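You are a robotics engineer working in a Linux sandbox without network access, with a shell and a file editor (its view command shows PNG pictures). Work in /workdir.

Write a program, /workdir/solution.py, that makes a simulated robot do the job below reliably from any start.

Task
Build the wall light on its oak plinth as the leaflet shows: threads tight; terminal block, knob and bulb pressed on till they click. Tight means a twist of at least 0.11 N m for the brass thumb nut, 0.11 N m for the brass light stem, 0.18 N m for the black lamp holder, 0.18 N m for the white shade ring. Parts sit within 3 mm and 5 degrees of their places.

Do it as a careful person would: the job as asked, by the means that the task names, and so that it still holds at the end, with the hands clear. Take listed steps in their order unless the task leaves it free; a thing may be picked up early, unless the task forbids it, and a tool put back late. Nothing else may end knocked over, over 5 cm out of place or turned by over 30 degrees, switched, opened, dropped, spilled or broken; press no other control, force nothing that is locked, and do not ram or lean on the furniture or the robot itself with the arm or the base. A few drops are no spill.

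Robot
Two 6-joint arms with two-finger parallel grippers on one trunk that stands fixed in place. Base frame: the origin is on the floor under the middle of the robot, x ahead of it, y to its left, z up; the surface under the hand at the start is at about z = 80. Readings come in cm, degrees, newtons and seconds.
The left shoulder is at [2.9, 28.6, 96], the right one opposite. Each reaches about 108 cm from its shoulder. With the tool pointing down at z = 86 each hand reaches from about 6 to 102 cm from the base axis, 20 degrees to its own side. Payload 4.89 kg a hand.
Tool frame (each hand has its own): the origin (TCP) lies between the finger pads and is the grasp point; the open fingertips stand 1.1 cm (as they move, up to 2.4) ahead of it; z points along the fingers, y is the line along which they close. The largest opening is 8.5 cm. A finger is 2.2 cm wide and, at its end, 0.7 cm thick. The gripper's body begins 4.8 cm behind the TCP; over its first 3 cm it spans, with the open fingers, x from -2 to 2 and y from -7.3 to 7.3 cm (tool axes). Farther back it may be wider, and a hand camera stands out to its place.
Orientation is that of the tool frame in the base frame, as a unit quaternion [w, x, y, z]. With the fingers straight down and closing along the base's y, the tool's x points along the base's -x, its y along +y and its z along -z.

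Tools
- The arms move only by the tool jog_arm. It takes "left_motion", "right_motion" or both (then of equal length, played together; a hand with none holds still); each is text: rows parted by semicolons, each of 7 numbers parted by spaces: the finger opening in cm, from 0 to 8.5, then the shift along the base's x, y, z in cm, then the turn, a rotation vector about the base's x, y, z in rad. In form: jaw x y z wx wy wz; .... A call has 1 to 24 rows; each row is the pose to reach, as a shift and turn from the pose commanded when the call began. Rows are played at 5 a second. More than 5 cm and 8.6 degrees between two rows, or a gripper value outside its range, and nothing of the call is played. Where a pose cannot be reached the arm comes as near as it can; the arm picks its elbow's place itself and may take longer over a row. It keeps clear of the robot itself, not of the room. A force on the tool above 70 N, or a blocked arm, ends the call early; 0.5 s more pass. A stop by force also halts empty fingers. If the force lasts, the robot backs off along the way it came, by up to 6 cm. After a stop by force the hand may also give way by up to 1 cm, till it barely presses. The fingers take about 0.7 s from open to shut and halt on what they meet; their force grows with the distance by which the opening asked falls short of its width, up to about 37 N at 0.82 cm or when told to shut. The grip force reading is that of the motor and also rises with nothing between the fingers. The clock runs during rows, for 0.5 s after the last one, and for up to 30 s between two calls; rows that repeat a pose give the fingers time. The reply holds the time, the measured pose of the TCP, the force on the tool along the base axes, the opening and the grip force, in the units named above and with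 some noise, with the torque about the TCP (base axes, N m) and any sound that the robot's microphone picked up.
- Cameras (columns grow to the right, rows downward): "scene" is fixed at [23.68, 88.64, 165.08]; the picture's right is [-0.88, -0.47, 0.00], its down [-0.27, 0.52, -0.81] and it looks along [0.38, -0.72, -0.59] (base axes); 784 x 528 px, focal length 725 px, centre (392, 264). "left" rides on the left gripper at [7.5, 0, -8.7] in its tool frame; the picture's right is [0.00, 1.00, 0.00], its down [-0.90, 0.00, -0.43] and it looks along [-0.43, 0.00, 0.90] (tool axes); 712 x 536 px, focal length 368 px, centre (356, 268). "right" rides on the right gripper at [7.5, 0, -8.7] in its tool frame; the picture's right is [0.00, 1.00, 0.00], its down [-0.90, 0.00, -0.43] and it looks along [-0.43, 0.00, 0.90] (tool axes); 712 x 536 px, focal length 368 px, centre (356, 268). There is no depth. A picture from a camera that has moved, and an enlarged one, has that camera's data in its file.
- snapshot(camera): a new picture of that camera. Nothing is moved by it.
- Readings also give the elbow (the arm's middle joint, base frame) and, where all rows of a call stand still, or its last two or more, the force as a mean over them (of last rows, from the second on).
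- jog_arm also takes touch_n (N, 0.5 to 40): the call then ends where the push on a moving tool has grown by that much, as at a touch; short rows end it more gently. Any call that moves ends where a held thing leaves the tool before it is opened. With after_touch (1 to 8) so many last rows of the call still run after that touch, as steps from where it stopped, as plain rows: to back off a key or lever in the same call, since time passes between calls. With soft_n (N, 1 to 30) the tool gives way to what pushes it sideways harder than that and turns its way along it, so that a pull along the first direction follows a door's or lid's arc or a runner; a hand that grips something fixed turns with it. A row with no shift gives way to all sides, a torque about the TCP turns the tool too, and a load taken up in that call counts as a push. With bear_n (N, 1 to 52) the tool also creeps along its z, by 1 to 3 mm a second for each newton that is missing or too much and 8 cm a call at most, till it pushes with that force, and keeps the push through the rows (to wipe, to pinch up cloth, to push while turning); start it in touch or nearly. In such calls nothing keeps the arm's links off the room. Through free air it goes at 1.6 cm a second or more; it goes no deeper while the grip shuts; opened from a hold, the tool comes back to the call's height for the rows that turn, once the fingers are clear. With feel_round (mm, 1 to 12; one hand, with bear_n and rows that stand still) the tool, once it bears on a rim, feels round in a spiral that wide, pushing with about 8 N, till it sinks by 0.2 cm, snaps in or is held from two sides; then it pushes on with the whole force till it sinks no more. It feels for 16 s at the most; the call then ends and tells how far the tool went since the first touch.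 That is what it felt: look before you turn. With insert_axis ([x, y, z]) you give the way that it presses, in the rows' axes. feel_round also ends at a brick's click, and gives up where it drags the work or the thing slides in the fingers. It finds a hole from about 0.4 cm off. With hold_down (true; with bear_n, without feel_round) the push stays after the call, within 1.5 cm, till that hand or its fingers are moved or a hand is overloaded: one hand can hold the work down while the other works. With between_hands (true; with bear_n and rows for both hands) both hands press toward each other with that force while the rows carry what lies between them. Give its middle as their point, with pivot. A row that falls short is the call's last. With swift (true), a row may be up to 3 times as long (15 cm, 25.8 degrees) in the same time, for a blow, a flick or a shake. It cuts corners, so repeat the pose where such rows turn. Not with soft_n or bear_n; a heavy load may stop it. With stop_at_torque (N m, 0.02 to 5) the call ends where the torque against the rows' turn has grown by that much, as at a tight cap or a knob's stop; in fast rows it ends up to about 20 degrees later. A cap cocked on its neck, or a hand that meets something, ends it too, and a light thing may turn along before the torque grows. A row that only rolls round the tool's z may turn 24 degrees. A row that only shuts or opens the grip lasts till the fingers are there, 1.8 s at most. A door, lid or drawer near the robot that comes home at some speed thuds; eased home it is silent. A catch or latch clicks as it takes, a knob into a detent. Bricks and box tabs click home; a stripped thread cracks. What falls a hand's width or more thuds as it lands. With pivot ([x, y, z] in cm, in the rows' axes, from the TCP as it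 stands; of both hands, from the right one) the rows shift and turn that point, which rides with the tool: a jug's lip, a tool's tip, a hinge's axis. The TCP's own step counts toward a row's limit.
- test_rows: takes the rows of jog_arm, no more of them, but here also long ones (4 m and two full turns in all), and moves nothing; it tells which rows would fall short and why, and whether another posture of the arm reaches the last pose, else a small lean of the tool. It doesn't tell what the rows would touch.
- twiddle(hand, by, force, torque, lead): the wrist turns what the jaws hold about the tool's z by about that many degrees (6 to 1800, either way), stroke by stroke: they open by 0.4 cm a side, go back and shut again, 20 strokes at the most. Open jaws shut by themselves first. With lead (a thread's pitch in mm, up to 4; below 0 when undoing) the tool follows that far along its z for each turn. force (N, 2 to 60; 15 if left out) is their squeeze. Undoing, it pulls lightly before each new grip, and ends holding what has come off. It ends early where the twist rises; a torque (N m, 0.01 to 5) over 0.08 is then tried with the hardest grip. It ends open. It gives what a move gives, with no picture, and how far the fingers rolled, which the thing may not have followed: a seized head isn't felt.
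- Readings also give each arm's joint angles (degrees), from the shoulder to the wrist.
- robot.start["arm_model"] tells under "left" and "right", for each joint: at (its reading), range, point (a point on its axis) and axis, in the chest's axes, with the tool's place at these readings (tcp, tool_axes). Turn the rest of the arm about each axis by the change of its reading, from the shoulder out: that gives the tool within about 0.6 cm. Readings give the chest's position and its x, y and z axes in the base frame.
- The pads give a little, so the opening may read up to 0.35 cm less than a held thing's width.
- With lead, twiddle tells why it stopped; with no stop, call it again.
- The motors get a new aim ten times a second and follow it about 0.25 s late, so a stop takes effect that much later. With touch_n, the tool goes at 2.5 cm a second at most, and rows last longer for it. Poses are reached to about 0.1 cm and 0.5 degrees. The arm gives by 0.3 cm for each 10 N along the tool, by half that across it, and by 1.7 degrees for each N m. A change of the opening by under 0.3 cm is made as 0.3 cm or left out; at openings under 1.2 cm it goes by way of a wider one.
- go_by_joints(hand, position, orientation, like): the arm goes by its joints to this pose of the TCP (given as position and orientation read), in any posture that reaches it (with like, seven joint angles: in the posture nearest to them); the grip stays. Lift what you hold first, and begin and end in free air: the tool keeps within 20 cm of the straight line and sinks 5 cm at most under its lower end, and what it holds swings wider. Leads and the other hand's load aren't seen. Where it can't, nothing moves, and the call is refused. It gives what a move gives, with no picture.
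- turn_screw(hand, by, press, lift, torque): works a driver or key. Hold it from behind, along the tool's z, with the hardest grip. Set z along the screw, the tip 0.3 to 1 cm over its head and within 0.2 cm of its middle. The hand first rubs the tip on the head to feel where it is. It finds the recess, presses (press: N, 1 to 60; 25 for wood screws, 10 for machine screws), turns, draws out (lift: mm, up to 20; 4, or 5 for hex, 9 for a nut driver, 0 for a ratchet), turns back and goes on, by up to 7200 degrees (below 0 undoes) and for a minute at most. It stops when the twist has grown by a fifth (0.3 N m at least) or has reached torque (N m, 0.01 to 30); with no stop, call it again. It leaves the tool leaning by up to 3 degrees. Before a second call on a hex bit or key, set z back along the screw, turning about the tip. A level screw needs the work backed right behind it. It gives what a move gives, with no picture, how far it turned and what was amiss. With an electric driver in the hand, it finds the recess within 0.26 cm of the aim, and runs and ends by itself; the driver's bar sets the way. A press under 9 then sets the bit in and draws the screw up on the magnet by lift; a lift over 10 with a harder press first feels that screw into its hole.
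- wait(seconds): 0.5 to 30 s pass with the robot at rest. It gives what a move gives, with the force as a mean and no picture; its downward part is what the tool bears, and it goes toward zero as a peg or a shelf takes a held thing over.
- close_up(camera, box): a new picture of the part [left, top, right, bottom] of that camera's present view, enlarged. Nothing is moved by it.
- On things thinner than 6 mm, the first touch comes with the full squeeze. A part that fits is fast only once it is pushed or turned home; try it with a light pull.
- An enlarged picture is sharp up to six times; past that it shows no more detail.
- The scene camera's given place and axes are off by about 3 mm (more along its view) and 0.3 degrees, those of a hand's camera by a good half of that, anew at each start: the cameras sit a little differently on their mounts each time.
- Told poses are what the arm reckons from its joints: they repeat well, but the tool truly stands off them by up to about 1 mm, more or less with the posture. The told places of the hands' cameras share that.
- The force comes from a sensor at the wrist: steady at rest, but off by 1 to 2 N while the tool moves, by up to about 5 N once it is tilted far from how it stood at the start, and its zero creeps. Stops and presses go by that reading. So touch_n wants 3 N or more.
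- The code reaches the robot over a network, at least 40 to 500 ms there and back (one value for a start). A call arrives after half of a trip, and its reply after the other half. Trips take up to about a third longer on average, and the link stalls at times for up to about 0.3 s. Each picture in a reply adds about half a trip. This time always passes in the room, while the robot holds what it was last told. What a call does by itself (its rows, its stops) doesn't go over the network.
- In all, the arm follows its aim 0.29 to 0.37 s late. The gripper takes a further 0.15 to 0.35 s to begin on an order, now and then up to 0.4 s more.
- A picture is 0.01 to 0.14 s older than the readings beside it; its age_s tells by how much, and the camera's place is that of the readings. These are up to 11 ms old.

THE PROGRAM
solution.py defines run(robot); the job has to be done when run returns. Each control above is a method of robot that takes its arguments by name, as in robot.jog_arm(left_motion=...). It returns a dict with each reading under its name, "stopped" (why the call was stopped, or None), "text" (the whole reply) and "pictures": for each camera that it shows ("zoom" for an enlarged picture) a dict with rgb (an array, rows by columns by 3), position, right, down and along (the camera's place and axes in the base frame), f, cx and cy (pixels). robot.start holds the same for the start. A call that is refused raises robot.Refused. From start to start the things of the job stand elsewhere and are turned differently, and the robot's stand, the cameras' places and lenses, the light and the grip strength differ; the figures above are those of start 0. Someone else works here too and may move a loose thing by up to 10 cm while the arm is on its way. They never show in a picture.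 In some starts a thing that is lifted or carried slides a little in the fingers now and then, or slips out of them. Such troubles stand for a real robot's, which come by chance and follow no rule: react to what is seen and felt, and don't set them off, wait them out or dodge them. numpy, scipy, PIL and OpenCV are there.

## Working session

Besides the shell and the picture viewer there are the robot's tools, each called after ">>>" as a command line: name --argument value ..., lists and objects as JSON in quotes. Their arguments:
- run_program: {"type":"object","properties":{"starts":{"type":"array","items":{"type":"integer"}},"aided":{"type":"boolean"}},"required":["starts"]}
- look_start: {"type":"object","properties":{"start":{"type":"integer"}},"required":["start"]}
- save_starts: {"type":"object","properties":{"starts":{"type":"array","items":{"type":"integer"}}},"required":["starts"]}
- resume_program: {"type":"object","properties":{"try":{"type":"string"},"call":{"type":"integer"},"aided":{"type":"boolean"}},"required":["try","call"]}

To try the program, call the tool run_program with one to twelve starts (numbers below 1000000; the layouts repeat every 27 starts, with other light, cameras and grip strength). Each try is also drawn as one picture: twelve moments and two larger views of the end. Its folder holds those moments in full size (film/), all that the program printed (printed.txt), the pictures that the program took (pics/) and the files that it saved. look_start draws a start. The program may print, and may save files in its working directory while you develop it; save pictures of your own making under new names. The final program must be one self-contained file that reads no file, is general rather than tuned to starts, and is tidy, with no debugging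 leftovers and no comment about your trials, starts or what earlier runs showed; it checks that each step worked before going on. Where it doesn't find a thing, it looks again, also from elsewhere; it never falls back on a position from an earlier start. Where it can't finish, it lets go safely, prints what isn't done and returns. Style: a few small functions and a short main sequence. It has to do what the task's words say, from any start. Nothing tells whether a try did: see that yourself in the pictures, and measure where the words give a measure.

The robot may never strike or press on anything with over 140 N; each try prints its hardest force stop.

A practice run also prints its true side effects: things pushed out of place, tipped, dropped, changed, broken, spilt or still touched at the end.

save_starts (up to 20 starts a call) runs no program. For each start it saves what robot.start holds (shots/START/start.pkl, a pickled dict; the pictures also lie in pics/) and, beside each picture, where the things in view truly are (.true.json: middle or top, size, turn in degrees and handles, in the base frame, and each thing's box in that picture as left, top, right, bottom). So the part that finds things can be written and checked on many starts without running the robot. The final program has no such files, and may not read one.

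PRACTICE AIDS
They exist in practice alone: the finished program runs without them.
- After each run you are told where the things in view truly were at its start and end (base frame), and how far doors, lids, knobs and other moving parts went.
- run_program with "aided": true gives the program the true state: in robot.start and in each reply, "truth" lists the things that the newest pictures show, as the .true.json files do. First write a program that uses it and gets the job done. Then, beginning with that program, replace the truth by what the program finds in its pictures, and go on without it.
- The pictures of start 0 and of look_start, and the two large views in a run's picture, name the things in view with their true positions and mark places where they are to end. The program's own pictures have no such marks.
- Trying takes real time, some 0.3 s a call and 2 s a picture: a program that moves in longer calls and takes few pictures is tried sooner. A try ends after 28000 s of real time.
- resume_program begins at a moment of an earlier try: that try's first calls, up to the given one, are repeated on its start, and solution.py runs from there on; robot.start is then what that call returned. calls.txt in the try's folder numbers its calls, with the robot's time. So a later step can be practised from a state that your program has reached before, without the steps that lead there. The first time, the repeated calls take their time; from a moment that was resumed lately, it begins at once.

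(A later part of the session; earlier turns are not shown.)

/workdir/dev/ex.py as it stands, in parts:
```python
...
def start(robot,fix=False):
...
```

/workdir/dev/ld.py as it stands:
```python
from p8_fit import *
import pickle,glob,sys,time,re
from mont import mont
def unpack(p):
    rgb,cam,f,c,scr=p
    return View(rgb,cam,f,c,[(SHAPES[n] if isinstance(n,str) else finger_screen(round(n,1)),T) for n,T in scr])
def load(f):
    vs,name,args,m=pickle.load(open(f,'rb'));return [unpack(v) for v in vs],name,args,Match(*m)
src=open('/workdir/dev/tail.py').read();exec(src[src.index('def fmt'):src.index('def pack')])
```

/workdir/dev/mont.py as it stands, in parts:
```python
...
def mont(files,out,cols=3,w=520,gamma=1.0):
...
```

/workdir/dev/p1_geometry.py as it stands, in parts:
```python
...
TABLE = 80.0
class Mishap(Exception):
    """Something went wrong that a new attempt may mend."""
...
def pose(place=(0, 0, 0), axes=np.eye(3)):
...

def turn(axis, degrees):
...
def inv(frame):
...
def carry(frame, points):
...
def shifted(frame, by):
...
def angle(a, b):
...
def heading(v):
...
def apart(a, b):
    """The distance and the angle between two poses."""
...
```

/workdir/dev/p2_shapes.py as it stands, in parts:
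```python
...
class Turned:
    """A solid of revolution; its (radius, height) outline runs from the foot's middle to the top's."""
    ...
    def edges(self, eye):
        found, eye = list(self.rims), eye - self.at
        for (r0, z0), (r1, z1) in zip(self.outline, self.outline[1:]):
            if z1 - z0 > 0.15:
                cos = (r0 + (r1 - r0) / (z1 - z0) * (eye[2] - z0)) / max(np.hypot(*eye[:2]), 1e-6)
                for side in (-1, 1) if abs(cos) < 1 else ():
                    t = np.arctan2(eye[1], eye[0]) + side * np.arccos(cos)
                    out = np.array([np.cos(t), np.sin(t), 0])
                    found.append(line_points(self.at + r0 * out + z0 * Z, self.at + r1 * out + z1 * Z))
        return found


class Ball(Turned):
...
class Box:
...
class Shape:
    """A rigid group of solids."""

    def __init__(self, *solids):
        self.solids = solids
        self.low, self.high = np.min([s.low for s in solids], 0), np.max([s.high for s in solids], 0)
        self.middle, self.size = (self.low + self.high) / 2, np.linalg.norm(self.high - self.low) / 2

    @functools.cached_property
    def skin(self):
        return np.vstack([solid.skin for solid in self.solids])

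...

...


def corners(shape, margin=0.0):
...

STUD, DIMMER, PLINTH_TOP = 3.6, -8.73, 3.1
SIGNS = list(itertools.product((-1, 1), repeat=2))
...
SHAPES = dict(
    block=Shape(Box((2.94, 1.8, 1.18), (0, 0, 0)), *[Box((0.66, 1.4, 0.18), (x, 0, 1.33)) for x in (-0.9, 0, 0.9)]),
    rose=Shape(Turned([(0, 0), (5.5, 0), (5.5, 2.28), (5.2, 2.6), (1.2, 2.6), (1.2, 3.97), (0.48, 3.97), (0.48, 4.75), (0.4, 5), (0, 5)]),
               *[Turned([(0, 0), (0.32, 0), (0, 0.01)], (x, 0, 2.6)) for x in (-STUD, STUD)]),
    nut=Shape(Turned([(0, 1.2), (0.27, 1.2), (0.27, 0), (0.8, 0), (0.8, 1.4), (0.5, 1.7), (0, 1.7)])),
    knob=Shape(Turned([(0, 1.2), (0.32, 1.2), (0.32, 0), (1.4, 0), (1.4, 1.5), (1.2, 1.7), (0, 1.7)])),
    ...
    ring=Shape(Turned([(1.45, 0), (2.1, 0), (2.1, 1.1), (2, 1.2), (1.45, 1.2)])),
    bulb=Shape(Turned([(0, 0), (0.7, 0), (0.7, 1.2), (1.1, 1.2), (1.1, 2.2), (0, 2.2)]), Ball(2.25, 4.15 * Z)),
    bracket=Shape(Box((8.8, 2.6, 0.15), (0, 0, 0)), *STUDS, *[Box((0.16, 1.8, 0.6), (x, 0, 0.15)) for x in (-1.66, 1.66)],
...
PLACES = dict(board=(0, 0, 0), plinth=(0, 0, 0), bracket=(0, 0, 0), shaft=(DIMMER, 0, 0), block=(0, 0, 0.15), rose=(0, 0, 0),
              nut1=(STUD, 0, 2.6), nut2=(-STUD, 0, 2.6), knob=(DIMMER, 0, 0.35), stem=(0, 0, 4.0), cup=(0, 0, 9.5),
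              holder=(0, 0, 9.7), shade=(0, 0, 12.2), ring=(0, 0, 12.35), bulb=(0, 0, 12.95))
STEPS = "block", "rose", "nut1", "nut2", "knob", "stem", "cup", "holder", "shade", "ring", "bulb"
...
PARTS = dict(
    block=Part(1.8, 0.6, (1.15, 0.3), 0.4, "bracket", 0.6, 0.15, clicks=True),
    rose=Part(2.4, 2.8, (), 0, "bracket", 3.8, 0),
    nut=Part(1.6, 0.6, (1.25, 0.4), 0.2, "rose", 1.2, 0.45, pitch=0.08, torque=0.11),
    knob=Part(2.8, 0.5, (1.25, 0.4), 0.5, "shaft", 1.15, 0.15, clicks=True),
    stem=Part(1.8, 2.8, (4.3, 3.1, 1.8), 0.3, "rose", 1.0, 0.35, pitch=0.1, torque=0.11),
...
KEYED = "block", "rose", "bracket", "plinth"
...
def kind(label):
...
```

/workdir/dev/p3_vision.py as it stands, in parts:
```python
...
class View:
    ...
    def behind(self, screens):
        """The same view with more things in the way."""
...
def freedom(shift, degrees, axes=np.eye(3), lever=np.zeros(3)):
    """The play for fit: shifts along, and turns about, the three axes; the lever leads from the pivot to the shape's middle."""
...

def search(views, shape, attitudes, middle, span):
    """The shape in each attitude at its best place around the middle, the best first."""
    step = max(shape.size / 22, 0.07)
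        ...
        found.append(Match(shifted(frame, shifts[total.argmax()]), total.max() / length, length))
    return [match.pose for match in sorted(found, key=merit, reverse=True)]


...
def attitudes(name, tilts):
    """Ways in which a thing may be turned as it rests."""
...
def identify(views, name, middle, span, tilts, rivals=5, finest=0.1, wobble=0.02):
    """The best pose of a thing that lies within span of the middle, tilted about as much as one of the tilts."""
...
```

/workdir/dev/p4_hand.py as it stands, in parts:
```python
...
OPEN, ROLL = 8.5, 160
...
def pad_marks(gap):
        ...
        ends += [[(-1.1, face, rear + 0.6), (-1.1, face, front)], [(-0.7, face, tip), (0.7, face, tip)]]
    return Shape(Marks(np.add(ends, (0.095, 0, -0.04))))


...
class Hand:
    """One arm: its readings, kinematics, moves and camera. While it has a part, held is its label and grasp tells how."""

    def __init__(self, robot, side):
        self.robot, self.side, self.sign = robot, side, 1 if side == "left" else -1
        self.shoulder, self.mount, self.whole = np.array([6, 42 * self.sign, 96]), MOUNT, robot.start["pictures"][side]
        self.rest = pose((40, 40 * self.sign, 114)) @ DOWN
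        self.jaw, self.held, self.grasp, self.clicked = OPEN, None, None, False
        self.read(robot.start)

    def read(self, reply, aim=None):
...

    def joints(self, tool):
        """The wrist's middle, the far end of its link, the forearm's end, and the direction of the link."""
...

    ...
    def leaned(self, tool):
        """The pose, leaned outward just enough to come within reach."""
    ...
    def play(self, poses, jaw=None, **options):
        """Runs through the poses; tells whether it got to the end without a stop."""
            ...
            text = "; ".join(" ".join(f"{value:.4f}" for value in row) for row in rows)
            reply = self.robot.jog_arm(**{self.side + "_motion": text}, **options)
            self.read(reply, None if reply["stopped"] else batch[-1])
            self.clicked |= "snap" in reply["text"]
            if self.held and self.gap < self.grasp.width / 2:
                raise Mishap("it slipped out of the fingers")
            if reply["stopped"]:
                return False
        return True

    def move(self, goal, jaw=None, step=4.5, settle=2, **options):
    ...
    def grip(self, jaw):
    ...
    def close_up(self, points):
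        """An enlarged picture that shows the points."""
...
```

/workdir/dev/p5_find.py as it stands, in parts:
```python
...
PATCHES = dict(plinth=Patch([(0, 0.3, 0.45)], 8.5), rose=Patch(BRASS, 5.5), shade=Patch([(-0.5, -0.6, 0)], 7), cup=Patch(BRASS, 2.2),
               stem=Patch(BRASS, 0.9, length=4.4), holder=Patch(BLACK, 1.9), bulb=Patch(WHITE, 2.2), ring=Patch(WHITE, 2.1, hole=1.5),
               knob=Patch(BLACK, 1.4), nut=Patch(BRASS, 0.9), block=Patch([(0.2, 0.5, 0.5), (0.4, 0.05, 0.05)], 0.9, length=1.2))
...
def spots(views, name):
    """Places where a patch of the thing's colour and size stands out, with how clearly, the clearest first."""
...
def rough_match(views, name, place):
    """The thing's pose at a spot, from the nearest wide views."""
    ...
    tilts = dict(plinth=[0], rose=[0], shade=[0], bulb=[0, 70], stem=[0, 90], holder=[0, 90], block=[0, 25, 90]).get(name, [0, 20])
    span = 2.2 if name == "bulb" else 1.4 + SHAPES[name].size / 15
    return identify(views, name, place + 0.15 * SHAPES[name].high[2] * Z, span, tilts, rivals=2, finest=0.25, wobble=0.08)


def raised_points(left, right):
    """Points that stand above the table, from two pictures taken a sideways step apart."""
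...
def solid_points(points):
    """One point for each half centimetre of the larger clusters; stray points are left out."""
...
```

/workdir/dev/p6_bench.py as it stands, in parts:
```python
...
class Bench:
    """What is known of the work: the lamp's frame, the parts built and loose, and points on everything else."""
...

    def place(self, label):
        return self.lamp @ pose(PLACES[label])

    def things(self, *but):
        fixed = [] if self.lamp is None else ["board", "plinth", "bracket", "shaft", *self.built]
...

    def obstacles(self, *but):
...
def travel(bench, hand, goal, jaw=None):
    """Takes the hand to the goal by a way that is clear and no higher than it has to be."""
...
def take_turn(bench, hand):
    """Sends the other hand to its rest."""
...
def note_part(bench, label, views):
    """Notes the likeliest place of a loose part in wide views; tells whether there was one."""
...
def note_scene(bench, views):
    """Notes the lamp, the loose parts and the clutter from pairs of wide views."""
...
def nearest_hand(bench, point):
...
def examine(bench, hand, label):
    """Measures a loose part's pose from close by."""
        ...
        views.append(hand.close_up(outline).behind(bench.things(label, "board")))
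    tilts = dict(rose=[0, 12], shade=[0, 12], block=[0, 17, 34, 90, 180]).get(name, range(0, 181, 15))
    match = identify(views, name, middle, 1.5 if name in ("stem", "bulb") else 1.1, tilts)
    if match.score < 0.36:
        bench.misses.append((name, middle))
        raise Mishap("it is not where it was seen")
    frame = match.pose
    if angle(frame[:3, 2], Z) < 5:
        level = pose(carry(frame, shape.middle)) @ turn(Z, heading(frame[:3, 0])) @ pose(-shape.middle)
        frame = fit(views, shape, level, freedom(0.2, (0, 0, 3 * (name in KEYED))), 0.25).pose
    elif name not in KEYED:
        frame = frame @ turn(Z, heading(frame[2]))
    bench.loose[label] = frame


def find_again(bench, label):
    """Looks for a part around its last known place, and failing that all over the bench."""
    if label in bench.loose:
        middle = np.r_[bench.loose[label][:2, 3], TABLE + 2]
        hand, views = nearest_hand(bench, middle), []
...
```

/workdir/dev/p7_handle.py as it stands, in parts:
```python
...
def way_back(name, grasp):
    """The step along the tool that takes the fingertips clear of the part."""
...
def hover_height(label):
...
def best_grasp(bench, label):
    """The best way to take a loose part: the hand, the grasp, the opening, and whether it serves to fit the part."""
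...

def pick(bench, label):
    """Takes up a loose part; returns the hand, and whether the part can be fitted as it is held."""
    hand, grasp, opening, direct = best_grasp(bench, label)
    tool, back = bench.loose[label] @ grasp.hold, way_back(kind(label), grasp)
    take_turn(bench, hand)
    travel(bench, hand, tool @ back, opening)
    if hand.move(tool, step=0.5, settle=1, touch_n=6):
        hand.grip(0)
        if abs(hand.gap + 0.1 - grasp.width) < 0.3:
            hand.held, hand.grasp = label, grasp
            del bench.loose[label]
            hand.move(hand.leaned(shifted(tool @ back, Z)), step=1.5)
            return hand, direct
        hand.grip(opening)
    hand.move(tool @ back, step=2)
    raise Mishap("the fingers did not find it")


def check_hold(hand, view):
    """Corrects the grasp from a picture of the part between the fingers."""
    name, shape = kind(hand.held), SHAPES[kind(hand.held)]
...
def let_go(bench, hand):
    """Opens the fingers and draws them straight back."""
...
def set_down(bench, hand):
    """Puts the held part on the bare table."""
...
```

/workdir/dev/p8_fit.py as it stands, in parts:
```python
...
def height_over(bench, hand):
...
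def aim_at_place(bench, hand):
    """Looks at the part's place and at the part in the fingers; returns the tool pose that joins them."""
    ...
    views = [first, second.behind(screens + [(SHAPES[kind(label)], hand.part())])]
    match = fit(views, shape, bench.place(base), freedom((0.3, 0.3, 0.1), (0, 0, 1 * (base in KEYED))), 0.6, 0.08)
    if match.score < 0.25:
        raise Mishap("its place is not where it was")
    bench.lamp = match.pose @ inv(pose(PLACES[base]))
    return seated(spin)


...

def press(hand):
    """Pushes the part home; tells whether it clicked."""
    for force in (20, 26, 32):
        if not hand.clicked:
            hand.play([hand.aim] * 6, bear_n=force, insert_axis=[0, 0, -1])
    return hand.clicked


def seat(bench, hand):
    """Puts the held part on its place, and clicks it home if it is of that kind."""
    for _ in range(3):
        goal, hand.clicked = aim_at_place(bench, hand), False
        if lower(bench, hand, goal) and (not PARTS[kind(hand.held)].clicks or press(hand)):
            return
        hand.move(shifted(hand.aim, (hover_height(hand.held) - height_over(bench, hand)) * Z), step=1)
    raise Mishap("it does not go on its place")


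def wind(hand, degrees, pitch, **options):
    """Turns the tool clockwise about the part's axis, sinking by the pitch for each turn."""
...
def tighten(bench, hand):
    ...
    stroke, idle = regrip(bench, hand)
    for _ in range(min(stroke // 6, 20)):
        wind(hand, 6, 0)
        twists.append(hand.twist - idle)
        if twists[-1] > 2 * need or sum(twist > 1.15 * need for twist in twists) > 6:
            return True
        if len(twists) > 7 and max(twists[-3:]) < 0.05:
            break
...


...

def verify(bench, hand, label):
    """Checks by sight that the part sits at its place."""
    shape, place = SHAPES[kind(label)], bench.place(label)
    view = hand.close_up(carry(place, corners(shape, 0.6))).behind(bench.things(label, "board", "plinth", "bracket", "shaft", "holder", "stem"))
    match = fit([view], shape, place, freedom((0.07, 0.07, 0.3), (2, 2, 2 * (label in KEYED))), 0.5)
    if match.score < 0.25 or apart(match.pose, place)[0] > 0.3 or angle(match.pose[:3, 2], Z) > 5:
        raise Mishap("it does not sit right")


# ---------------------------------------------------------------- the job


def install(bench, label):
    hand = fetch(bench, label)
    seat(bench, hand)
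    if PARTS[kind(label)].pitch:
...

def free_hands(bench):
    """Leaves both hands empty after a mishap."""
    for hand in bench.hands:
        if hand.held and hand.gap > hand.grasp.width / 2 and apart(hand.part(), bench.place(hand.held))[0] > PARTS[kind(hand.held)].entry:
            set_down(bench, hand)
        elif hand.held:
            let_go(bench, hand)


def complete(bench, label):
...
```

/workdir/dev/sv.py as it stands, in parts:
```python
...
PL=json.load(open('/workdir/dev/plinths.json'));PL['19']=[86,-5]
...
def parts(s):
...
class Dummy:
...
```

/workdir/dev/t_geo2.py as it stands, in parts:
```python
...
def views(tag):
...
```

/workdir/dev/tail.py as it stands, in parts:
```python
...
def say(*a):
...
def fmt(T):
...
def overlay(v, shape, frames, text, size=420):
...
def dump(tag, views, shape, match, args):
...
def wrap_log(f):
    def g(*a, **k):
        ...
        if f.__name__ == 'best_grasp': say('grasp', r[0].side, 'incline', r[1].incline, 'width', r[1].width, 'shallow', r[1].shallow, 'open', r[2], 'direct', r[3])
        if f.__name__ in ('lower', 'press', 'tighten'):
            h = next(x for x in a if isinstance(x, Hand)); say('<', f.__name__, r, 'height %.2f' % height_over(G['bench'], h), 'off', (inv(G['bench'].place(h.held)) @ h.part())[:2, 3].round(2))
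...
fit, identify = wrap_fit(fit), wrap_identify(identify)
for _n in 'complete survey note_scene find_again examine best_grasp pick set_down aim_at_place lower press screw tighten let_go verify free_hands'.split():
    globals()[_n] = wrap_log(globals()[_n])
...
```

View /tmp/v/b.jpg

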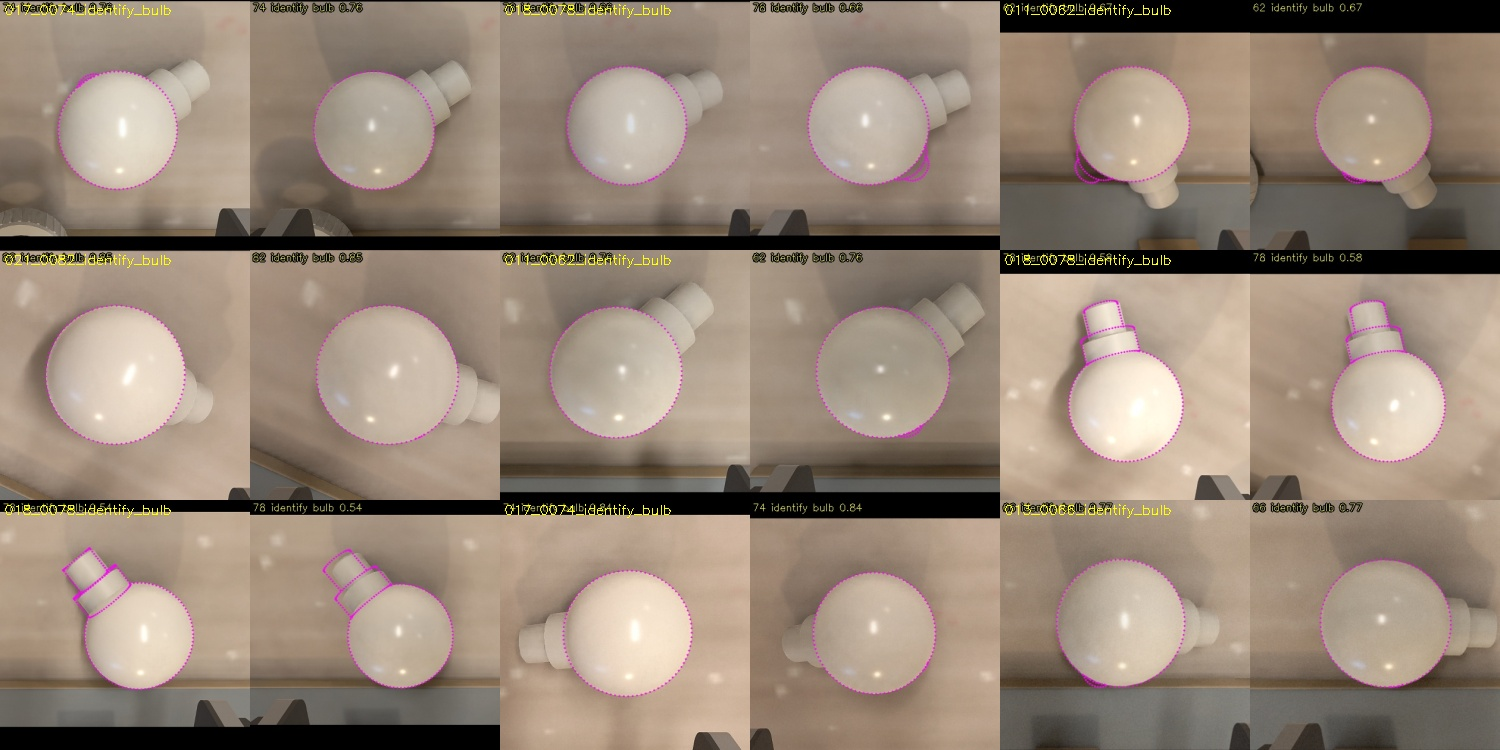

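```bash
cd /workdir/dev; cat > t_bulb.py <<'E'
from ld import *
from sv import parts
D=[]
for d in sorted(glob.glob('/workdir/runs/015_*')):
    s=int(d.split('start')[1]);t=[t for t in parts(s) if t[0]=='bulb'][0]
    vs,name,args,m=load(glob.glob(d+'/ov/*identify_bulb.pkl')[0])
    if t[3]!=67: continue
    ball=carry(m.pose,4.15*Z);way=heading(ball-t[1]);best=None
    for w in np.arange(-12,13,4)+way:
        T=pose(ball)@turn(Z,w)@turn(Y,67.3)@pose(-4.15*Z)
        f=fit(vs,SHAPES['bulb'],T,freedom(.1,(0,0,3),lever=carry(T,SHAPES['bulb'].middle)-ball),.3)
        if best is None or f.score>best.score: best=f
    print(s,ball.round(2),fmt(best.pose),best[1:]);D.append((vs,best.pose))
pickle.dump(D,open('/tmp/bulbs.pkl','wb')) if 0 else None
mk=lambda p:Shape(Turned([(0,0),(p[0],0),(p[0],p[1]),(p[2],p[1]),(p[3],2.2),(0,2.2)]),Ball(p[4],4.15*Z))
p=np.array([.7,1.2,1.1,1.1,2.25])
def sc(p):
    s=mk(p);return np.mean([(lambda m:m.score)(fit(vs,s,T,freedom(.05,(0,0,1)),.15,.08)) for vs,T in D])
b=sc(p)
for st in (.05,.03,.015):
    for i in range(len(p)):
        for sg in(1,-1):
            ok=False
            while True:
                q=p.copy();q[i]+=sg*st;v=sc(q)
                if v>b+5e-4: p,b,ok=q,v,True
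                else: break
            if ok: break
    print(p.round(2),b,flush=True)
s=mk(p)
ims=[]
for vs,T in D[:6]:
    m=fit(vs,s,T,freedom(.05,(0,0,1)),.15,.08)
    cap=Shape(s.solids[0]);cap.edges=s.edges;cap.low=cap.low-.3;cap.high=cap.high+.3
    ims.append(overlay(vs[0],cap,[m.pose],'%.2f'%m.score,330))
mont(ims,'/tmp/v/b.jpg',3,330)
E
OMP_NUM_THREADS=1 python3 t_bulb.py
```

```text
137 [ 60.71 -21.96  82.21] p[ 58.94 -18.57  80.61] tilt 67.3 dir -62 yaw -62.4 (np.float64(0.5660089851201495), np.float64(44.02445282219975))
141 [ 65.76 -12.1   82.35] p[64.68 -8.43 80.75] tilt 67.3 dir -74 yaw -73.6 (np.float64(0.5432085811891061), np.float64(44.07587105144932))
144 [ 65.45 -14.46  82.31] p[ 65.31 -10.63  80.71] tilt 67.3 dir -88 yaw -87.9 (np.float64(0.6158843983231153), np.float64(41.8398885269435))
147 [ 61.51 -34.43  82.2 ] p[ 59.3  -31.3   80.61] tilt 67.3 dir -55 yaw -54.8 (np.float64(0.5649355191917176), np.float64(43.60578177954443))
150 [ 58.03 -10.74  82.3 ] p[ 55.32 -13.44  80.7 ] tilt 67.3 dir 45 yaw 44.9 (np.float64(0.5530772040198408), np.float64(43.57057679381042))
152 [ 68.53 -13.23  82.28] p[ 65.68 -15.79  80.69] tilt 67.3 dir 42 yaw 42.0 (np.float64(0.5529088617784919), np.float64(43.35480189094084))
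153 [ 62.08 -19.95  82.29] p[ 63.24 -23.6   80.68] tilt 67.3 dir 108 yaw 107.6 (np.float64(0.6156148549728876), np.float64(42.12619678560186))
154 [ 68.53 -23.33  82.29] p[ 69.38 -19.59  80.69] tilt 67.3 dir -103 yaw -102.8 (np.float64(0.5804922717670742), np.float64(42.06299752639653))
[0.75 1.2  1.05 1.15 2.25] 0.5783853889510242
[0.75 1.38 1.08 1.12 2.25] 0.6377824187641944
[0.76 1.4  1.08 1.11 2.25] 0.6746107712564147
```

View /tmp/v/b.jpg

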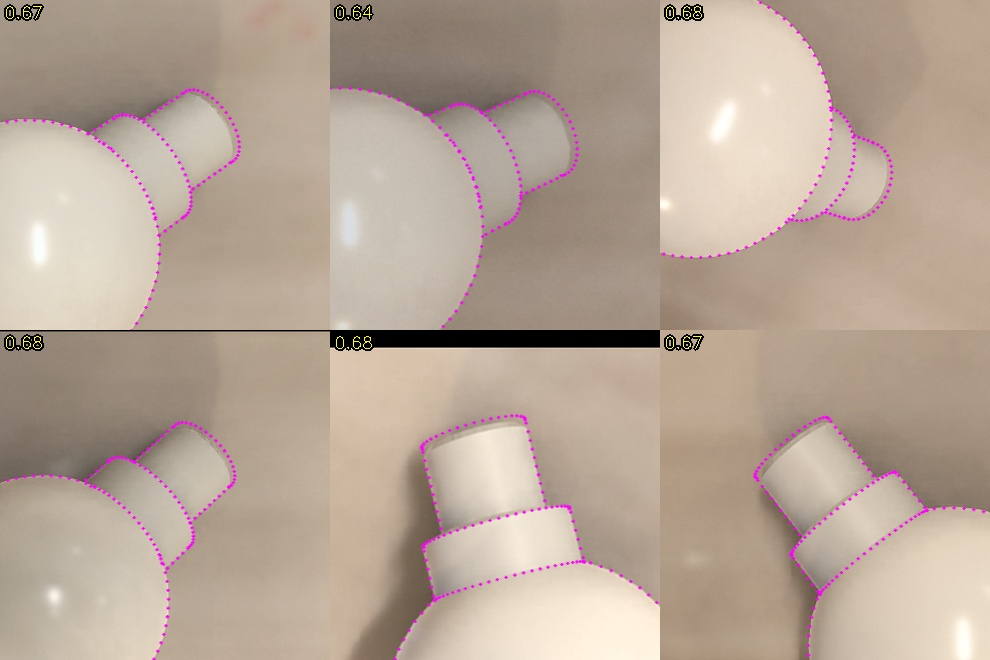

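```bash
cd /workdir/dev; python3 - <<'E'
def sub(f,a,b,n=1):
    s=open('/workdir/dev/'+f).read(); assert s.count(a)>=1,(f,a); open('/workdir/dev/'+f,'w').write(s.replace(a,b) if n==0 else s.replace(a,b,n))
sub('p2_shapes.py',"Turned([(0, 0), (0.7, 0), (0.7, 1.2), (1.1, 1.2), (1.1, 2.2), (0, 2.2)])","Turned([(0, 0), (0.64, 0), (0.76, 0.12), (0.76, 1.4), (1.1, 1.4), (1.1, 2.2), (0, 2.2)])")
sub('p4_hand.py',"(0.095, 0, -0.04)","(0.07, 0, -0.02)")
E
cat > t_id2.py <<'E'
from ld import *
import p3_vision
from sv import parts
c,pw=float(sys.argv[1]),float(sys.argv[2]);names=sys.argv[3].split(',')
p3_vision.merit=lambda m:(m.score-c)*m.length**pw
for d in sorted(glob.glob('/workdir/runs/015_*')):
    s=int(d.split('start')[1]);tr=parts(s);out=[]
    for f in sorted(glob.glob(d+'/ov/*identify*.pkl')):
        vs,name,args,m=load(f)
        if m.score<.35 or (name not in names and names!=['all']): continue
        a=list(args[0])
        if name=='bulb': a[2]=[0,55,67,80]
        t0=time.time();m=identify(vs,name,*a);mid=carry(m.pose,SHAPES[name].middle)
        t=min((t for t in tr if t[0]==name),key=lambda t:np.linalg.norm(t[1]-mid))
        e=mid-t[1];tilt=angle(m.pose[:3,2],Z)
        if np.linalg.norm(e)>.25 or abs(tilt-t[3])>4 or m.score<.45 or name=='bulb': out.append('%s sc %.2f len %.0f e%s tilt %.0f/%d'%(name,m.score,m.length,e.round(2),tilt,t[3]))
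    print(s,s%27,'; '.join(out),flush=True)
E
export OMP_NUM_THREADS=1; python3 t_id2.py 0.15 1 all > /tmp/a.txt & python3 t_id2.py 0.15 1.3 bulb > /tmp/b.txt; wait; cat /tmp/a.txt /tmp/b.txt
```

```text
137 2 bulb sc 0.71 len 46 e[-0.08  0.01 -0.08] tilt 66/67
141 6 bulb sc 0.67 len 46 e[0.02 0.04 0.07] tilt 67/67
143 8 bulb sc 0.75 len 45 e[ 0.06 -0.05  0.05] tilt 81/81
144 9 bulb sc 0.74 len 43 e[0.01 0.02 0.04] tilt 67/67
147 12 bulb sc 0.71 len 46 e[-0.1   0.07 -0.07] tilt 66/67
149 14 bulb sc 0.93 len 29 e[0.71 0.   0.38] tilt 51/0; block sc 0.61 len 69 e[-0.04 -0.01  0.27] tilt 1/0
150 15 bulb sc 0.72 len 46 e[-0.07  0.05 -0.01] tilt 66/67
152 17 bulb sc 0.73 len 46 e[-0.01 -0.   -0.01] tilt 66/67
153 18 bulb sc 0.76 len 44 e[-0.07 -0.09  0.01] tilt 67/67
154 19 bulb sc 0.69 len 44 e[0.03 0.02 0.01] tilt 67/67
155 20 bulb sc 0.89 len 31 e[0.61 0.37 0.18] tilt 47/0
157 22 bulb sc 0.93 len 29 e[ 0.71 -0.06  0.29] tilt 52/0
137 2 bulb sc 0.71 len 46 e[-0.08  0.01 -0.08] tilt 66/67
141 6 bulb sc 0.67 len 46 e[0.02 0.04 0.07] tilt 67/67
143 8 bulb sc 0.75 len 45 e[ 0.06 -0.05  0.05] tilt 81/81
144 9 bulb sc 0.74 len 43 e[0.01 0.02 0.04] tilt 67/67
147 12 bulb sc 0.71 len 46 e[-0.1   0.07 -0.07] tilt 66/67
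149 14 bulb sc 0.63 len 44 e[ 0.79 -0.47  0.82] tilt 81/0
150 15 bulb sc 0.71 len 46 e[-0.07  0.05  0.  ] tilt 66/67
152 17 bulb sc 0.73 len 46 e[-0.01 -0.   -0.01] tilt 66/67
153 18 bulb sc 0.76 len 44 e[-0.07 -0.09  0.01] tilt 67/67
154 19 bulb sc 0.69 len 44 e[0.03 0.02 0.01] tilt 67/67
155 20 bulb sc 0.64 len 43 e[ 0.83 -0.39  0.68] tilt 81/0
157 22 bulb sc 0.74 len 37 e[ 0.55 -0.62  0.39] tilt 60/0
```

```bash
cd /workdir/dev; python3 - <<'E'
def sub(f,a,b,n=1):
    s=open('/workdir/dev/'+f).read(); assert s.count(a)>=1,(f,a); open('/workdir/dev/'+f,'w').write(s.replace(a,b) if n==0 else s.replace(a,b,n))
sub('p2_shapes.py','''    """A rigid group of solids."""

    def __init__(self, *solids):''','''    """A rigid group of solids; its middle is that of its ball if it has one."""

    def __init__(self, *solids):''')
sub('p2_shapes.py','''        self.middle, self.size = (self.low + self.high) / 2, np.linalg.norm(self.high - self.low) / 2''','''        self.middle = getattr(solids[-1], "centre", (self.low + self.high) / 2)
        self.size = np.linalg.norm(self.high - self.low) / 2''')
sub('p5_find.py','''    span = 2.2 if name == "bulb" else 1.4 + SHAPES[name].size / 15
''','''    span = 1.4 + SHAPES[name].size / 15
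''')
E
cat > t_scene2.py <<'E'
from ld import *
import p3_vision,p6_bench
from sv import parts,Dummy,PL
pw=float(sys.argv[1])
p6_bench.merit=p3_vision.merit=lambda m:(m.score-.15)*m.length**pw
for d in sorted(glob.glob('/workdir/runs/015_*')):
    s=int(d.split('start')[1]);tr=parts(s);out=[]
    vs=[unpack(v) for v in pickle.load(open(glob.glob(d+'/survey*.pkl')[0],'rb'))]
    b=Bench(Dummy());t0=time.time();note_scene(b,vs)
    e=b.lamp[:2,3]-PL[str(s%27)]-np.array([0,2.5])
    for l in STEPS:
        name=kind(l)
        if l not in b.loose: out.append('MISSING '+l);continue
        T=b.loose[l];mid=carry(T,(SHAPES[name].low+SHAPES[name].high)/2);t=min((t for t in tr if t[0]==name),key=lambda t:np.linalg.norm(t[1]-mid))
        d_=mid-t[1];tilt=angle(T[:3,2],Z)
        if np.linalg.norm(d_)>.6 or abs(tilt-t[3])>20: out.append('%s e%s tilt %.0f/%d'%(name,d_.round(1),tilt,t[3]))
    print(s,'%.0fs'%(time.time()-t0),'lamp',e.round(2),'%.1f'%heading(b.lamp[:3,0]),'; '.join(out),flush=True)
E
export OMP_NUM_THREADS=1; python3 t_scene2.py 1 > /tmp/a.txt & python3 t_scene2.py 0.4 > /tmp/b.txt; wait; cat /tmp/a.txt; echo; cat /tmp/b.txt
```

```text
137 19s lamp [-0.06 -0.05] 90.1 stem e[ 1.1 -0.5  0.1] tilt 89/90
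141 18s lamp [ 0.07 -0.06] 89.9 
143 18s lamp [0.2  0.06] 90.0 
144 18s lamp [-0.01 -0.01] 90.1 stem e[0.2 1.2 0.1] tilt 96/85
147 21s lamp [ 0.04 -0.08] 89.9 block e[ 0.   0.1 -0.1] tilt 4/90; stem e[-0.8  0.8 -0. ] tilt 90/90
149 22s lamp [ 0.14 -0.11] 90.0 block e[ 0.1 -0.1  0.7] tilt 1/0; MISSING bulb
150 20s lamp [0.01 0.  ] 90.1 nut e[-0.   0.1  0.1] tilt 10/90
152 18s lamp [ 0.02 -0.04] 90.0 nut e[ 0.2 -0.1 -0.6] tilt 4/0
153 17s lamp [0.01 0.1 ] 90.0 cup e[ 0.2 -0.2 -0.6] tilt 9/0
154 21s lamp [-0.11  0.03] 90.1 knob e[-0.   0.1 -0.2] tilt 6/37; stem e[ 1.1  0.3 -0.1] tilt 91/90
155 26s lamp [-0.03  0.06] 90.0 block e[0.1 0.1 0.6] tilt 25/23; nut e[-0.  -0.2  0.3] tilt 7/90; MISSING bulb
157 24s lamp [-0.01  0.07] 89.9 MISSING ring; bulb e[-5.7 -7.  -2.4] tilt 71/0

137 19s lamp [-0.06 -0.05] 90.1 
141 18s lamp [ 0.07 -0.06] 89.9 
143 18s lamp [0.2  0.06] 90.0 
144 18s lamp [-0.01 -0.01] 90.1 
147 21s lamp [ 0.04 -0.08] 89.9 
149 17s lamp [ 0.14 -0.11] 90.0 block e[ 0.1 -0.1  0.7] tilt 1/0
150 20s lamp [0.01 0.  ] 90.1 nut e[-0.   0.1  0.1] tilt 10/90
152 18s lamp [ 0.02 -0.04] 90.0 nut e[ 0.2 -0.1 -0.6] tilt 4/0
153 18s lamp [0.01 0.1 ] 90.0 cup e[ 0.2 -0.2 -0.6] tilt 9/0
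154 22s lamp [-0.11  0.03] 90.1 knob e[-0.   0.1 -0.2] tilt 6/37; stem e[ 1.1  0.3 -0.1] tilt 91/90
155 22s lamp [-0.03  0.06] 90.0 block e[0.1 0.1 0.6] tilt 25/23; nut e[-0.  -0.2  0.3] tilt 7/90
157 19s lamp [-0.01  0.07] 89.9 
```

```bash
cd /workdir/dev; cat > ed.py <<'E'
def sub(f,a,b,n=1):
    import glob
    f=glob.glob('/workdir/dev/%s*.py'%f)[0]
    s=open(f).read(); assert s.count(a)>=1,(f,a); open(f,'w').write(s.replace(a,b) if n==0 else s.replace(a,b,n))
def redef(f,name,text):
    """replace a top-level function (or insert before another with name='<other')"""
    import glob,re
    f=glob.glob('/workdir/dev/%s*.py'%f)[0];s=open(f).read();ins=name[0]=='<';name=name.lstrip('<')
    m=re.search(r'^def %s\(.*?(?=^\S|\Z)'%name,s,flags=re.M|re.S);assert m,name
    body=text.strip('\n')+'\n' if text else '';tail='\n\n' if text and (m.end()<len(s) or ins) else ''
    open(f,'w').write(s[:m.start()]+body+tail+s[m.start() if ins else m.end():])
E
python3 - <<'E'
from ed import *
sub('p3_','def search(views, shape, attitudes, middle, span):\n    """The shape in each attitude at its best place around the middle, the best first."""','def search(views, shape, attitudes, middle, span):\n    """The shape in each attitude at its best place around the middle."""')
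sub('p3_','    return [match.pose for match in sorted(found, key=merit, reverse=True)]','    return found')
redef('p3_','merit','''
def merit(match, greed=0.4):
    """Ranks rival poses: well confirmed edges count, and by greed so does explaining more of them."""
    return (match.score - 0.15) * match.length ** greed
''')
redef('p3_','identify','''
def identify(views, name, middle, span, tilts, rivals=5, finest=0.1, wobble=0.02, greed=0.4):
    """The best pose of a thing that lies within span of the middle, tilted about as much as one of the tilts."""
    shape, tried, rank = SHAPES[name], [], functools.partial(merit, greed=greed)
    axes = [0, 2] if name in KEYED else [2]
    for frame, _, _ in sorted(search(views, shape, attitudes(name, tilts), middle, span), key=rank, reverse=True):
        if len(tried) < rivals and all(max(angle(frame[:3, k], other[:3, k]) for k in axes) > 22 for other in tried):
            tried.append(frame)
    swing = 8 * (len(tilts) > 1)
    return max((fit(views, shape, frame, freedom(0.4, (swing, swing, 8 * (name in KEYED)), frame[:3, :3]),
                    max(shape.size / 7, 2.5 * finest), finest, wobble) for frame in tried), key=rank)


def settle(views, name, frame):
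    """Refines the pose of a part that stands upright on the table or the board; others just get their spin tidied."""
    shape = SHAPES[name]
    level = pose(carry(frame, shape.middle)) @ turn(Z, heading(frame[:3, 0])) @ pose(-shape.middle)
    cap_hidden = name == "bulb" and level[2, 3] > TABLE - 0.4
    if angle(frame[:3, 2], Z) > 5 and not cap_hidden:
        return frame if name in KEYED else frame @ turn(Z, heading(frame[2]))
    drop = min((floor - level[2, 3] for floor in (TABLE, TABLE + BOARD_TOP)), key=abs)
    rests = abs(drop) < 0.3
    return fit(views, shape, shifted(level, rests * drop * Z), freedom((0.2, 0.2, 0.02 if rests else 0.2), (0, 0, 3 * (name in KEYED))), 0.25).pose
''')
sub('p2_','STUD, DIMMER, PLINTH_TOP = 3.6, -8.73, 3.1','STUD, DIMMER, BOARD_TOP, PLINTH_TOP = 3.6, -8.73, 0.9, 3.1')
sub('p2_',"Box((2.94, 1.8, 1.18), (0, 0, 0)), *[Box((0.66, 1.4, 0.18), (x, 0, 1.33))","Box((2.94, 1.8, 1.22), (0, 0, 0)), *[Box((0.66, 1.4, 0.18), (x, 0, 1.3))")
# hand
sub('p4_','''        self.jaw, self.held, self.grasp, self.clicked = OPEN, None, None, False''','''        self.jaw, self.held, self.grasp, self.clicked = OPEN, None, None, None''')
sub('p4_','''    """One arm: its readings, kinematics, moves and camera. While it has a part, held is its label and grasp tells how."""''','''    """One arm: its readings, kinematics, moves and camera.

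    While it has a part, held is that part's label and grasp tells how; clicked is the last part heard to click home.
    """''')
sub('p4_','''    def joints(self, tool):''','''    def empty(self):
        """Whether the fingers have shut on nothing."""
        return self.gap < self.grasp.width / 3

    def joints(self, tool):''')
sub('p4_','''            reply = self.robot.jog_arm(**{self.side + "_motion": text}, **options)
            self.read(reply, None if reply["stopped"] else batch[-1])
            self.clicked |= "snap" in reply["text"]
            if self.held and self.gap < self.grasp.width / 2:
''','''            try:
                reply = self.robot.jog_arm(**{self.side + "_motion": text}, **options)
            except self.robot.Refused as refusal:
                raise Mishap(f"a move was refused ({refusal})") from refusal
            self.read(reply, None if reply["stopped"] else batch[-1])
            if "snap" in reply["text"]:
                self.clicked = self.held
            if self.held and self.empty():
''')
# bench
sub('p6_','''    def things(self, *but):''','''    def on_place(self, label, frame):
        """Whether a part at this pose has gone on its place, if not yet all the way."""
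        part, (x, y, height) = PARTS[kind(label)], (inv(self.place(label)) @ frame)[:3, 3]
        return np.hypot(x, y) < 0.8 and -1 < height < part.rest + 0.4 * (part.entry - part.rest)

    def caught(self, label, frame):
        """Whether a thread or a catch may hold a part at this pose, so that it must not be lifted."""
        return (PARTS[kind(label)].pitch or PARTS[kind(label)].clicks) and self.on_place(label, frame)

    def things(self, *but):''')
redef('p6_','note_scene','''
def note_lamp(bench, views):
    match = max((rough_match(views, "plinth", place) for place, _ in spots(views, "plinth")[:3]), key=merit, default=None)
    if match is None or match.score < 0.2:
        raise Mishap("the plinth is not in sight")
    bench.set_lamp(match.pose)


def note_scene(bench, views):
    """Notes the lamp, the loose parts and the clutter from pairs of wide views."""
    if bench.lamp is None:
        note_lamp(bench, views)
    bench.loose = {}
    for name, label in itertools.product(PATCHES, STEPS):
        if kind(label) == name and label not in bench.built:
            note_part(bench, label, views)
    points = np.vstack([raised_points(*pair) for pair in zip(views[::2], views[1::2])])
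    off_board = (abs(carry(inv(bench.lamp), points) - SHAPES["board"].middle)[:, :2] > [32, 15]).any(1)
    bench.clutter = np.zeros((0, 3))
    points = solid_points(points[off_board & (bench.obstacles().query(points, distance_upper_bound=2)[0] > 1)])
    unseen = np.mgrid[18:19, -70:70:2, -3:32:2].reshape(3, -1).T + bench.lamp[:3, 3]
    bench.clutter = np.vstack([points, unseen])
''')
sub('p6_','''    def place(self, label):''','''    def set_lamp(self, frame):
        self.lamp = shifted(frame, (TABLE + PLINTH_TOP - frame[2, 3]) * Z)

    def place(self, label):''')
sub('p6_','''    tilts = dict(rose=[0, 12], shade=[0, 12], block=[0, 17, 34, 90, 180]).get(name, range(0, 181, 15))
    match = identify(views, name, middle, 1.5 if name in ("stem", "bulb") else 1.1, tilts)
    if match.score < 0.36:
        bench.misses.append((name, middle))
        raise Mishap("it is not where it was seen")
    frame = match.pose
    if angle(frame[:3, 2], Z) < 5:
        level = pose(carry(frame, shape.middle)) @ turn(Z, heading(frame[:3, 0])) @ pose(-shape.middle)
        frame = fit(views, shape, level, freedom(0.2, (0, 0, 3 * (name in KEYED))), 0.25).pose
    elif name not in KEYED:
        frame = frame @ turn(Z, heading(frame[2]))
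    bench.loose[label] = frame
''','''    tilts = dict(rose=[0, 12], shade=[0, 12], block=[0, 17, 34, 90, 180], bulb=[0, 55, 67, 80]).get(name, range(0, 181, 15))
    match = identify(views, name, middle, 1.5 if name == "stem" else 1.1, tilts, greed=1 if name == "bulb" else 0.4)
    if match.score < 0.36:
        bench.misses.append((name, middle))
        raise Mishap("it is not where it was seen")
    bench.loose[label] = settle(views, name, match.pose)
''')
# handling
redef('p7_','pick','''
def pick(bench, label):
    """Takes up a loose part; returns the hand, and whether the part can be fitted as it is held."""
    hand, grasp, opening, direct = best_grasp(bench, label)
    tool, back = bench.loose[label] @ grasp.hold, way_back(kind(label), grasp)
    take_turn(bench, hand)
    travel(bench, hand, tool @ back, opening)
    if hand.move(tool, step=0.5, settle=1, touch_n=6):
        hand.grasp = grasp
        hand.grip(0)
        if abs(hand.gap + 0.1 - grasp.width) < 0.3 and not hand.empty():
            hand.held = label
            if bench.caught(label, bench.loose.pop(label)):
                return hand, True
            hand.move(hand.leaned(shifted(tool @ back, Z)), step=1.5)
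            return hand, direct
        hand.grip(opening)
    hand.move(tool @ back, step=2)
    raise Mishap("the fingers did not find it")
''')
# fitting
sub('p8_','''freedom((0.3, 0.3, 0.1), (0, 0, 1 * (base in KEYED))), 0.6, 0.08)''','''freedom((0.3, 0.3, 0.07), (0, 0, 1 * (base in KEYED))), 0.6, 0.08)''')
sub('p8_','''    bench.lamp = match.pose @ inv(pose(PLACES[base]))''','''    bench.set_lamp(match.pose @ inv(pose(PLACES[base])))''')
redef('p8_','lower','''
def bear_down(hand, force, **options):
    """Pushes down with a force; tells whether the tool sank."""
    before = hand.pose[2, 3]
    hand.play([hand.aim] * 5, bear_n=force, insert_axis=[0, 0, -1], **options)
    return hand.pose[2, 3] < before - 0.06


def lower(bench, hand, goal):
    """Lets the part down by touch, and feels round for its place if it comes to rest too high."""
    part, hover = PARTS[kind(hand.held)], hover_height(hand.held)
    hand.aim = hand.pose
    hand.move(shifted(goal, hover * Z))
    heights = np.r_[np.arange(hover, part.entry + 0.3, -0.5), np.arange(part.entry + 0.2, part.rest - 0.5, -0.2)]
    hand.play([shifted(goal, height * Z) for height in heights], touch_n=3)
    for _ in range(4):
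        if not bear_down(hand, 4) or height_over(bench, hand) < part.rest + 0.1:
            break
    if not bench.on_place(hand.held, hand.part()):
        bear_down(hand, 8, feel_round=3)
''')
redef('p8_','press','''
def press(hand):
    """Pushes the part home; tells whether it clicked."""
    for force in (20, 24, 28, 32):
        if hand.clicked != hand.held:
            bear_down(hand, force)
    return hand.clicked == hand.held
''')
redef('p8_','seat','''
def seat(bench, hand):
    """Puts the held part on its place, and clicks it home if it is of that kind."""
    for _ in range(3):
        if not bench.on_place(hand.held, hand.part()):
            lower(bench, hand, aim_at_place(bench, hand))
        if bench.on_place(hand.held, hand.part()) and (not PARTS[kind(hand.held)].clicks or press(hand)):
            return
        hand.move(shifted(hand.aim, (hover_height(hand.held) - height_over(bench, hand)) * Z), step=1)
    raise Mishap("it does not go on its place")
''')
sub('p8_','''    for _ in range(min(stroke // 6, 20)):
        wind(hand, 6, 0)
        twists.append(hand.twist - idle)
        if twists[-1] > 2 * need or''','''    for _ in range(min(stroke // 5, 24)):
        wind(hand, 5, 0)
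        twists.append(hand.twist - idle)
        if twists[-1] > 1.75 * need or''')
sub('p8_','if len(twists) > 7 and max','if len(twists) > 8 and max')
redef('p8_','verify','''
def verify(bench, hand, label):
    """Checks by sight that the part sits at its place, with a second look from elsewhere if in doubt."""
    shape, place = SHAPES[kind(label)], bench.place(label)

    def sits(frame):
        return apart(frame, place)[0] < 0.45 and abs(frame[2, 3] - place[2, 3]) < 0.3 and angle(frame[:3, 2], Z) < 5

    view = hand.close_up(carry(place, corners(shape, 0.6))).behind(bench.things(label, "board", "plinth", "bracket", "shaft", "holder", "stem"))
    match = fit([view], shape, place, freedom((0.07, 0.07, 0.3), (2, 2, 2 * (label in KEYED))), 0.5)
    if match.score < 0.25 or not sits(match.pose):
        examine(bench, hand, label)
        if not sits(bench.loose[label]):
            raise Mishap("it does not sit right")
''')
redef('p8_','free_hands','''
def free_hands(bench):
    """Leaves both hands empty after a mishap."""
    for hand in bench.hands:
        if hand.held and (hand.empty() or bench.on_place(hand.held, hand.part())):
            let_go(bench, hand)
        elif hand.held:
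            set_down(bench, hand)
''')
sub('p6_','''    """Looks for a part around its last known place, and failing that all over the bench."""
    if label in bench.loose:
''','''    """Looks for a part at its place if it was left there, else around where it was last, and failing that all over the bench."""
    if label in bench.loose:
        if bench.on_place(label, bench.loose[label]):
            with contextlib.suppress(Mishap):
                return examine(bench, nearest_hand(bench, bench.loose[label][:3, 3]), label)
''')
sub('tail',"if f.__name__ in ('lower', 'press', 'tighten')","if f.__name__ == 'examine': say('seen', fmt(b.loose[a[2]]))\n        if f.__name__ in ('lower', 'press', 'tighten')")
E
cat > t_settle.py <<'E'
from ld import *
from sv import parts
E=[]
for d in sorted(glob.glob('/workdir/runs/015_*')):
    s=int(d.split('start')[1]);tr=parts(s);out=[]
    for f in sorted(glob.glob(d+'/ov/*identify*.pkl')):
        vs,name,args,m=load(f)
        if m.score<.35 or name not in ('bulb','block'): continue
        for v in vs: v.camera=shifted(v.camera,v.screens[0][1][:3,:3]@[-.025,0,.02]);v.eye=v.camera[:3,3]
        a=list(args[0]);S=SHAPES[name]
        if name=='bulb': a=[carry(m.pose,S.middle)+.3,1.1,[0,55,67,80]]
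        m=identify(vs,name,*a,greed=1 if name=='bulb' else .4);T=settle(vs,name,m.pose);mid=carry(T,(S.low+S.high)/2 if name=='bulb' else .7*Z)
        t=min((t for t in tr if t[0]==name),key=lambda t:np.linalg.norm(t[1]-mid))
        out.append('%s sc %.2f z %.2f e%s tilt %.0f/%d'%(name,m.score,m.pose[2,3],(mid-t[1]).round(2),angle(T[:3,2],Z),t[3]))
    print(s,s%27,'; '.join(out),flush=True)
E
OMP_NUM_THREADS=1 python3 t_settle.py
```

```text
137 2 block sc 0.66 z 80.84 e[-0.03 -0.07  0.02] tilt 34/32; bulb sc 0.71 z 80.51 e[-0.06  0.01 -0.1 ] tilt 66/67
141 6 block sc 0.66 z 80.79 e[ 0.01 -0.07  0.1 ] tilt 28/27; bulb sc 0.67 z 80.68 e[0.04 0.04 0.05] tilt 67/67
143 8 bulb sc 0.75 z 81.64 e[ 0.08 -0.05  0.03] tilt 81/81; block sc 0.66 z 80.92 e[0.09 0.   0.01] tilt 0/0
144 9 block sc 0.60 z 80.96 e[0.02 0.06 0.  ] tilt 0/0; bulb sc 0.74 z 80.67 e[0.03 0.03 0.02] tilt 67/67
147 12 bulb sc 0.71 z 80.52 e[-0.08  0.07 -0.09] tilt 66/67
149 14 bulb sc 0.88 z 82.60 e[-0. -0. -0.] tilt 0/0; block sc 0.60 z 81.08 e[0.05 0.01 0.02] tilt 0/0
150 15 block sc 0.72 z 80.92 e[ 0.05 -0.01  0.01] tilt 0/0; bulb sc 0.72 z 80.55 e[-0.05  0.06 -0.02] tilt 65/67
152 17 block sc 0.62 z 80.99 e[-0.   -0.02  0.01] tilt 0/0; bulb sc 0.73 z 80.54 e[ 0.01 -0.   -0.04] tilt 66/67
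153 18 block sc 0.60 z 80.99 e[-0.01 -0.02  0.01] tilt 0/0; bulb sc 0.76 z 80.65 e[-0.04 -0.09 -0.  ] tilt 67/67
154 19 bulb sc 0.69 z 80.62 e[ 0.06  0.02 -0.01] tilt 67/67; block sc 0.53 z 81.02 e[-0.16 -0.07  0.14] tilt 89/90
155 20 block sc 0.67 z 80.65 e[-0.02  0.02  0.08] tilt 24/23; bulb sc 0.88 z 82.52 e[ 0.01  0.05 -0.07] tilt 0/0
157 22 block sc 0.65 z 81.08 e[-0.02 -0.03  0.01] tilt 0/0; bulb sc 0.87 z 82.56 e[-0.03 -0.05 -0.05] tilt 0/0
```

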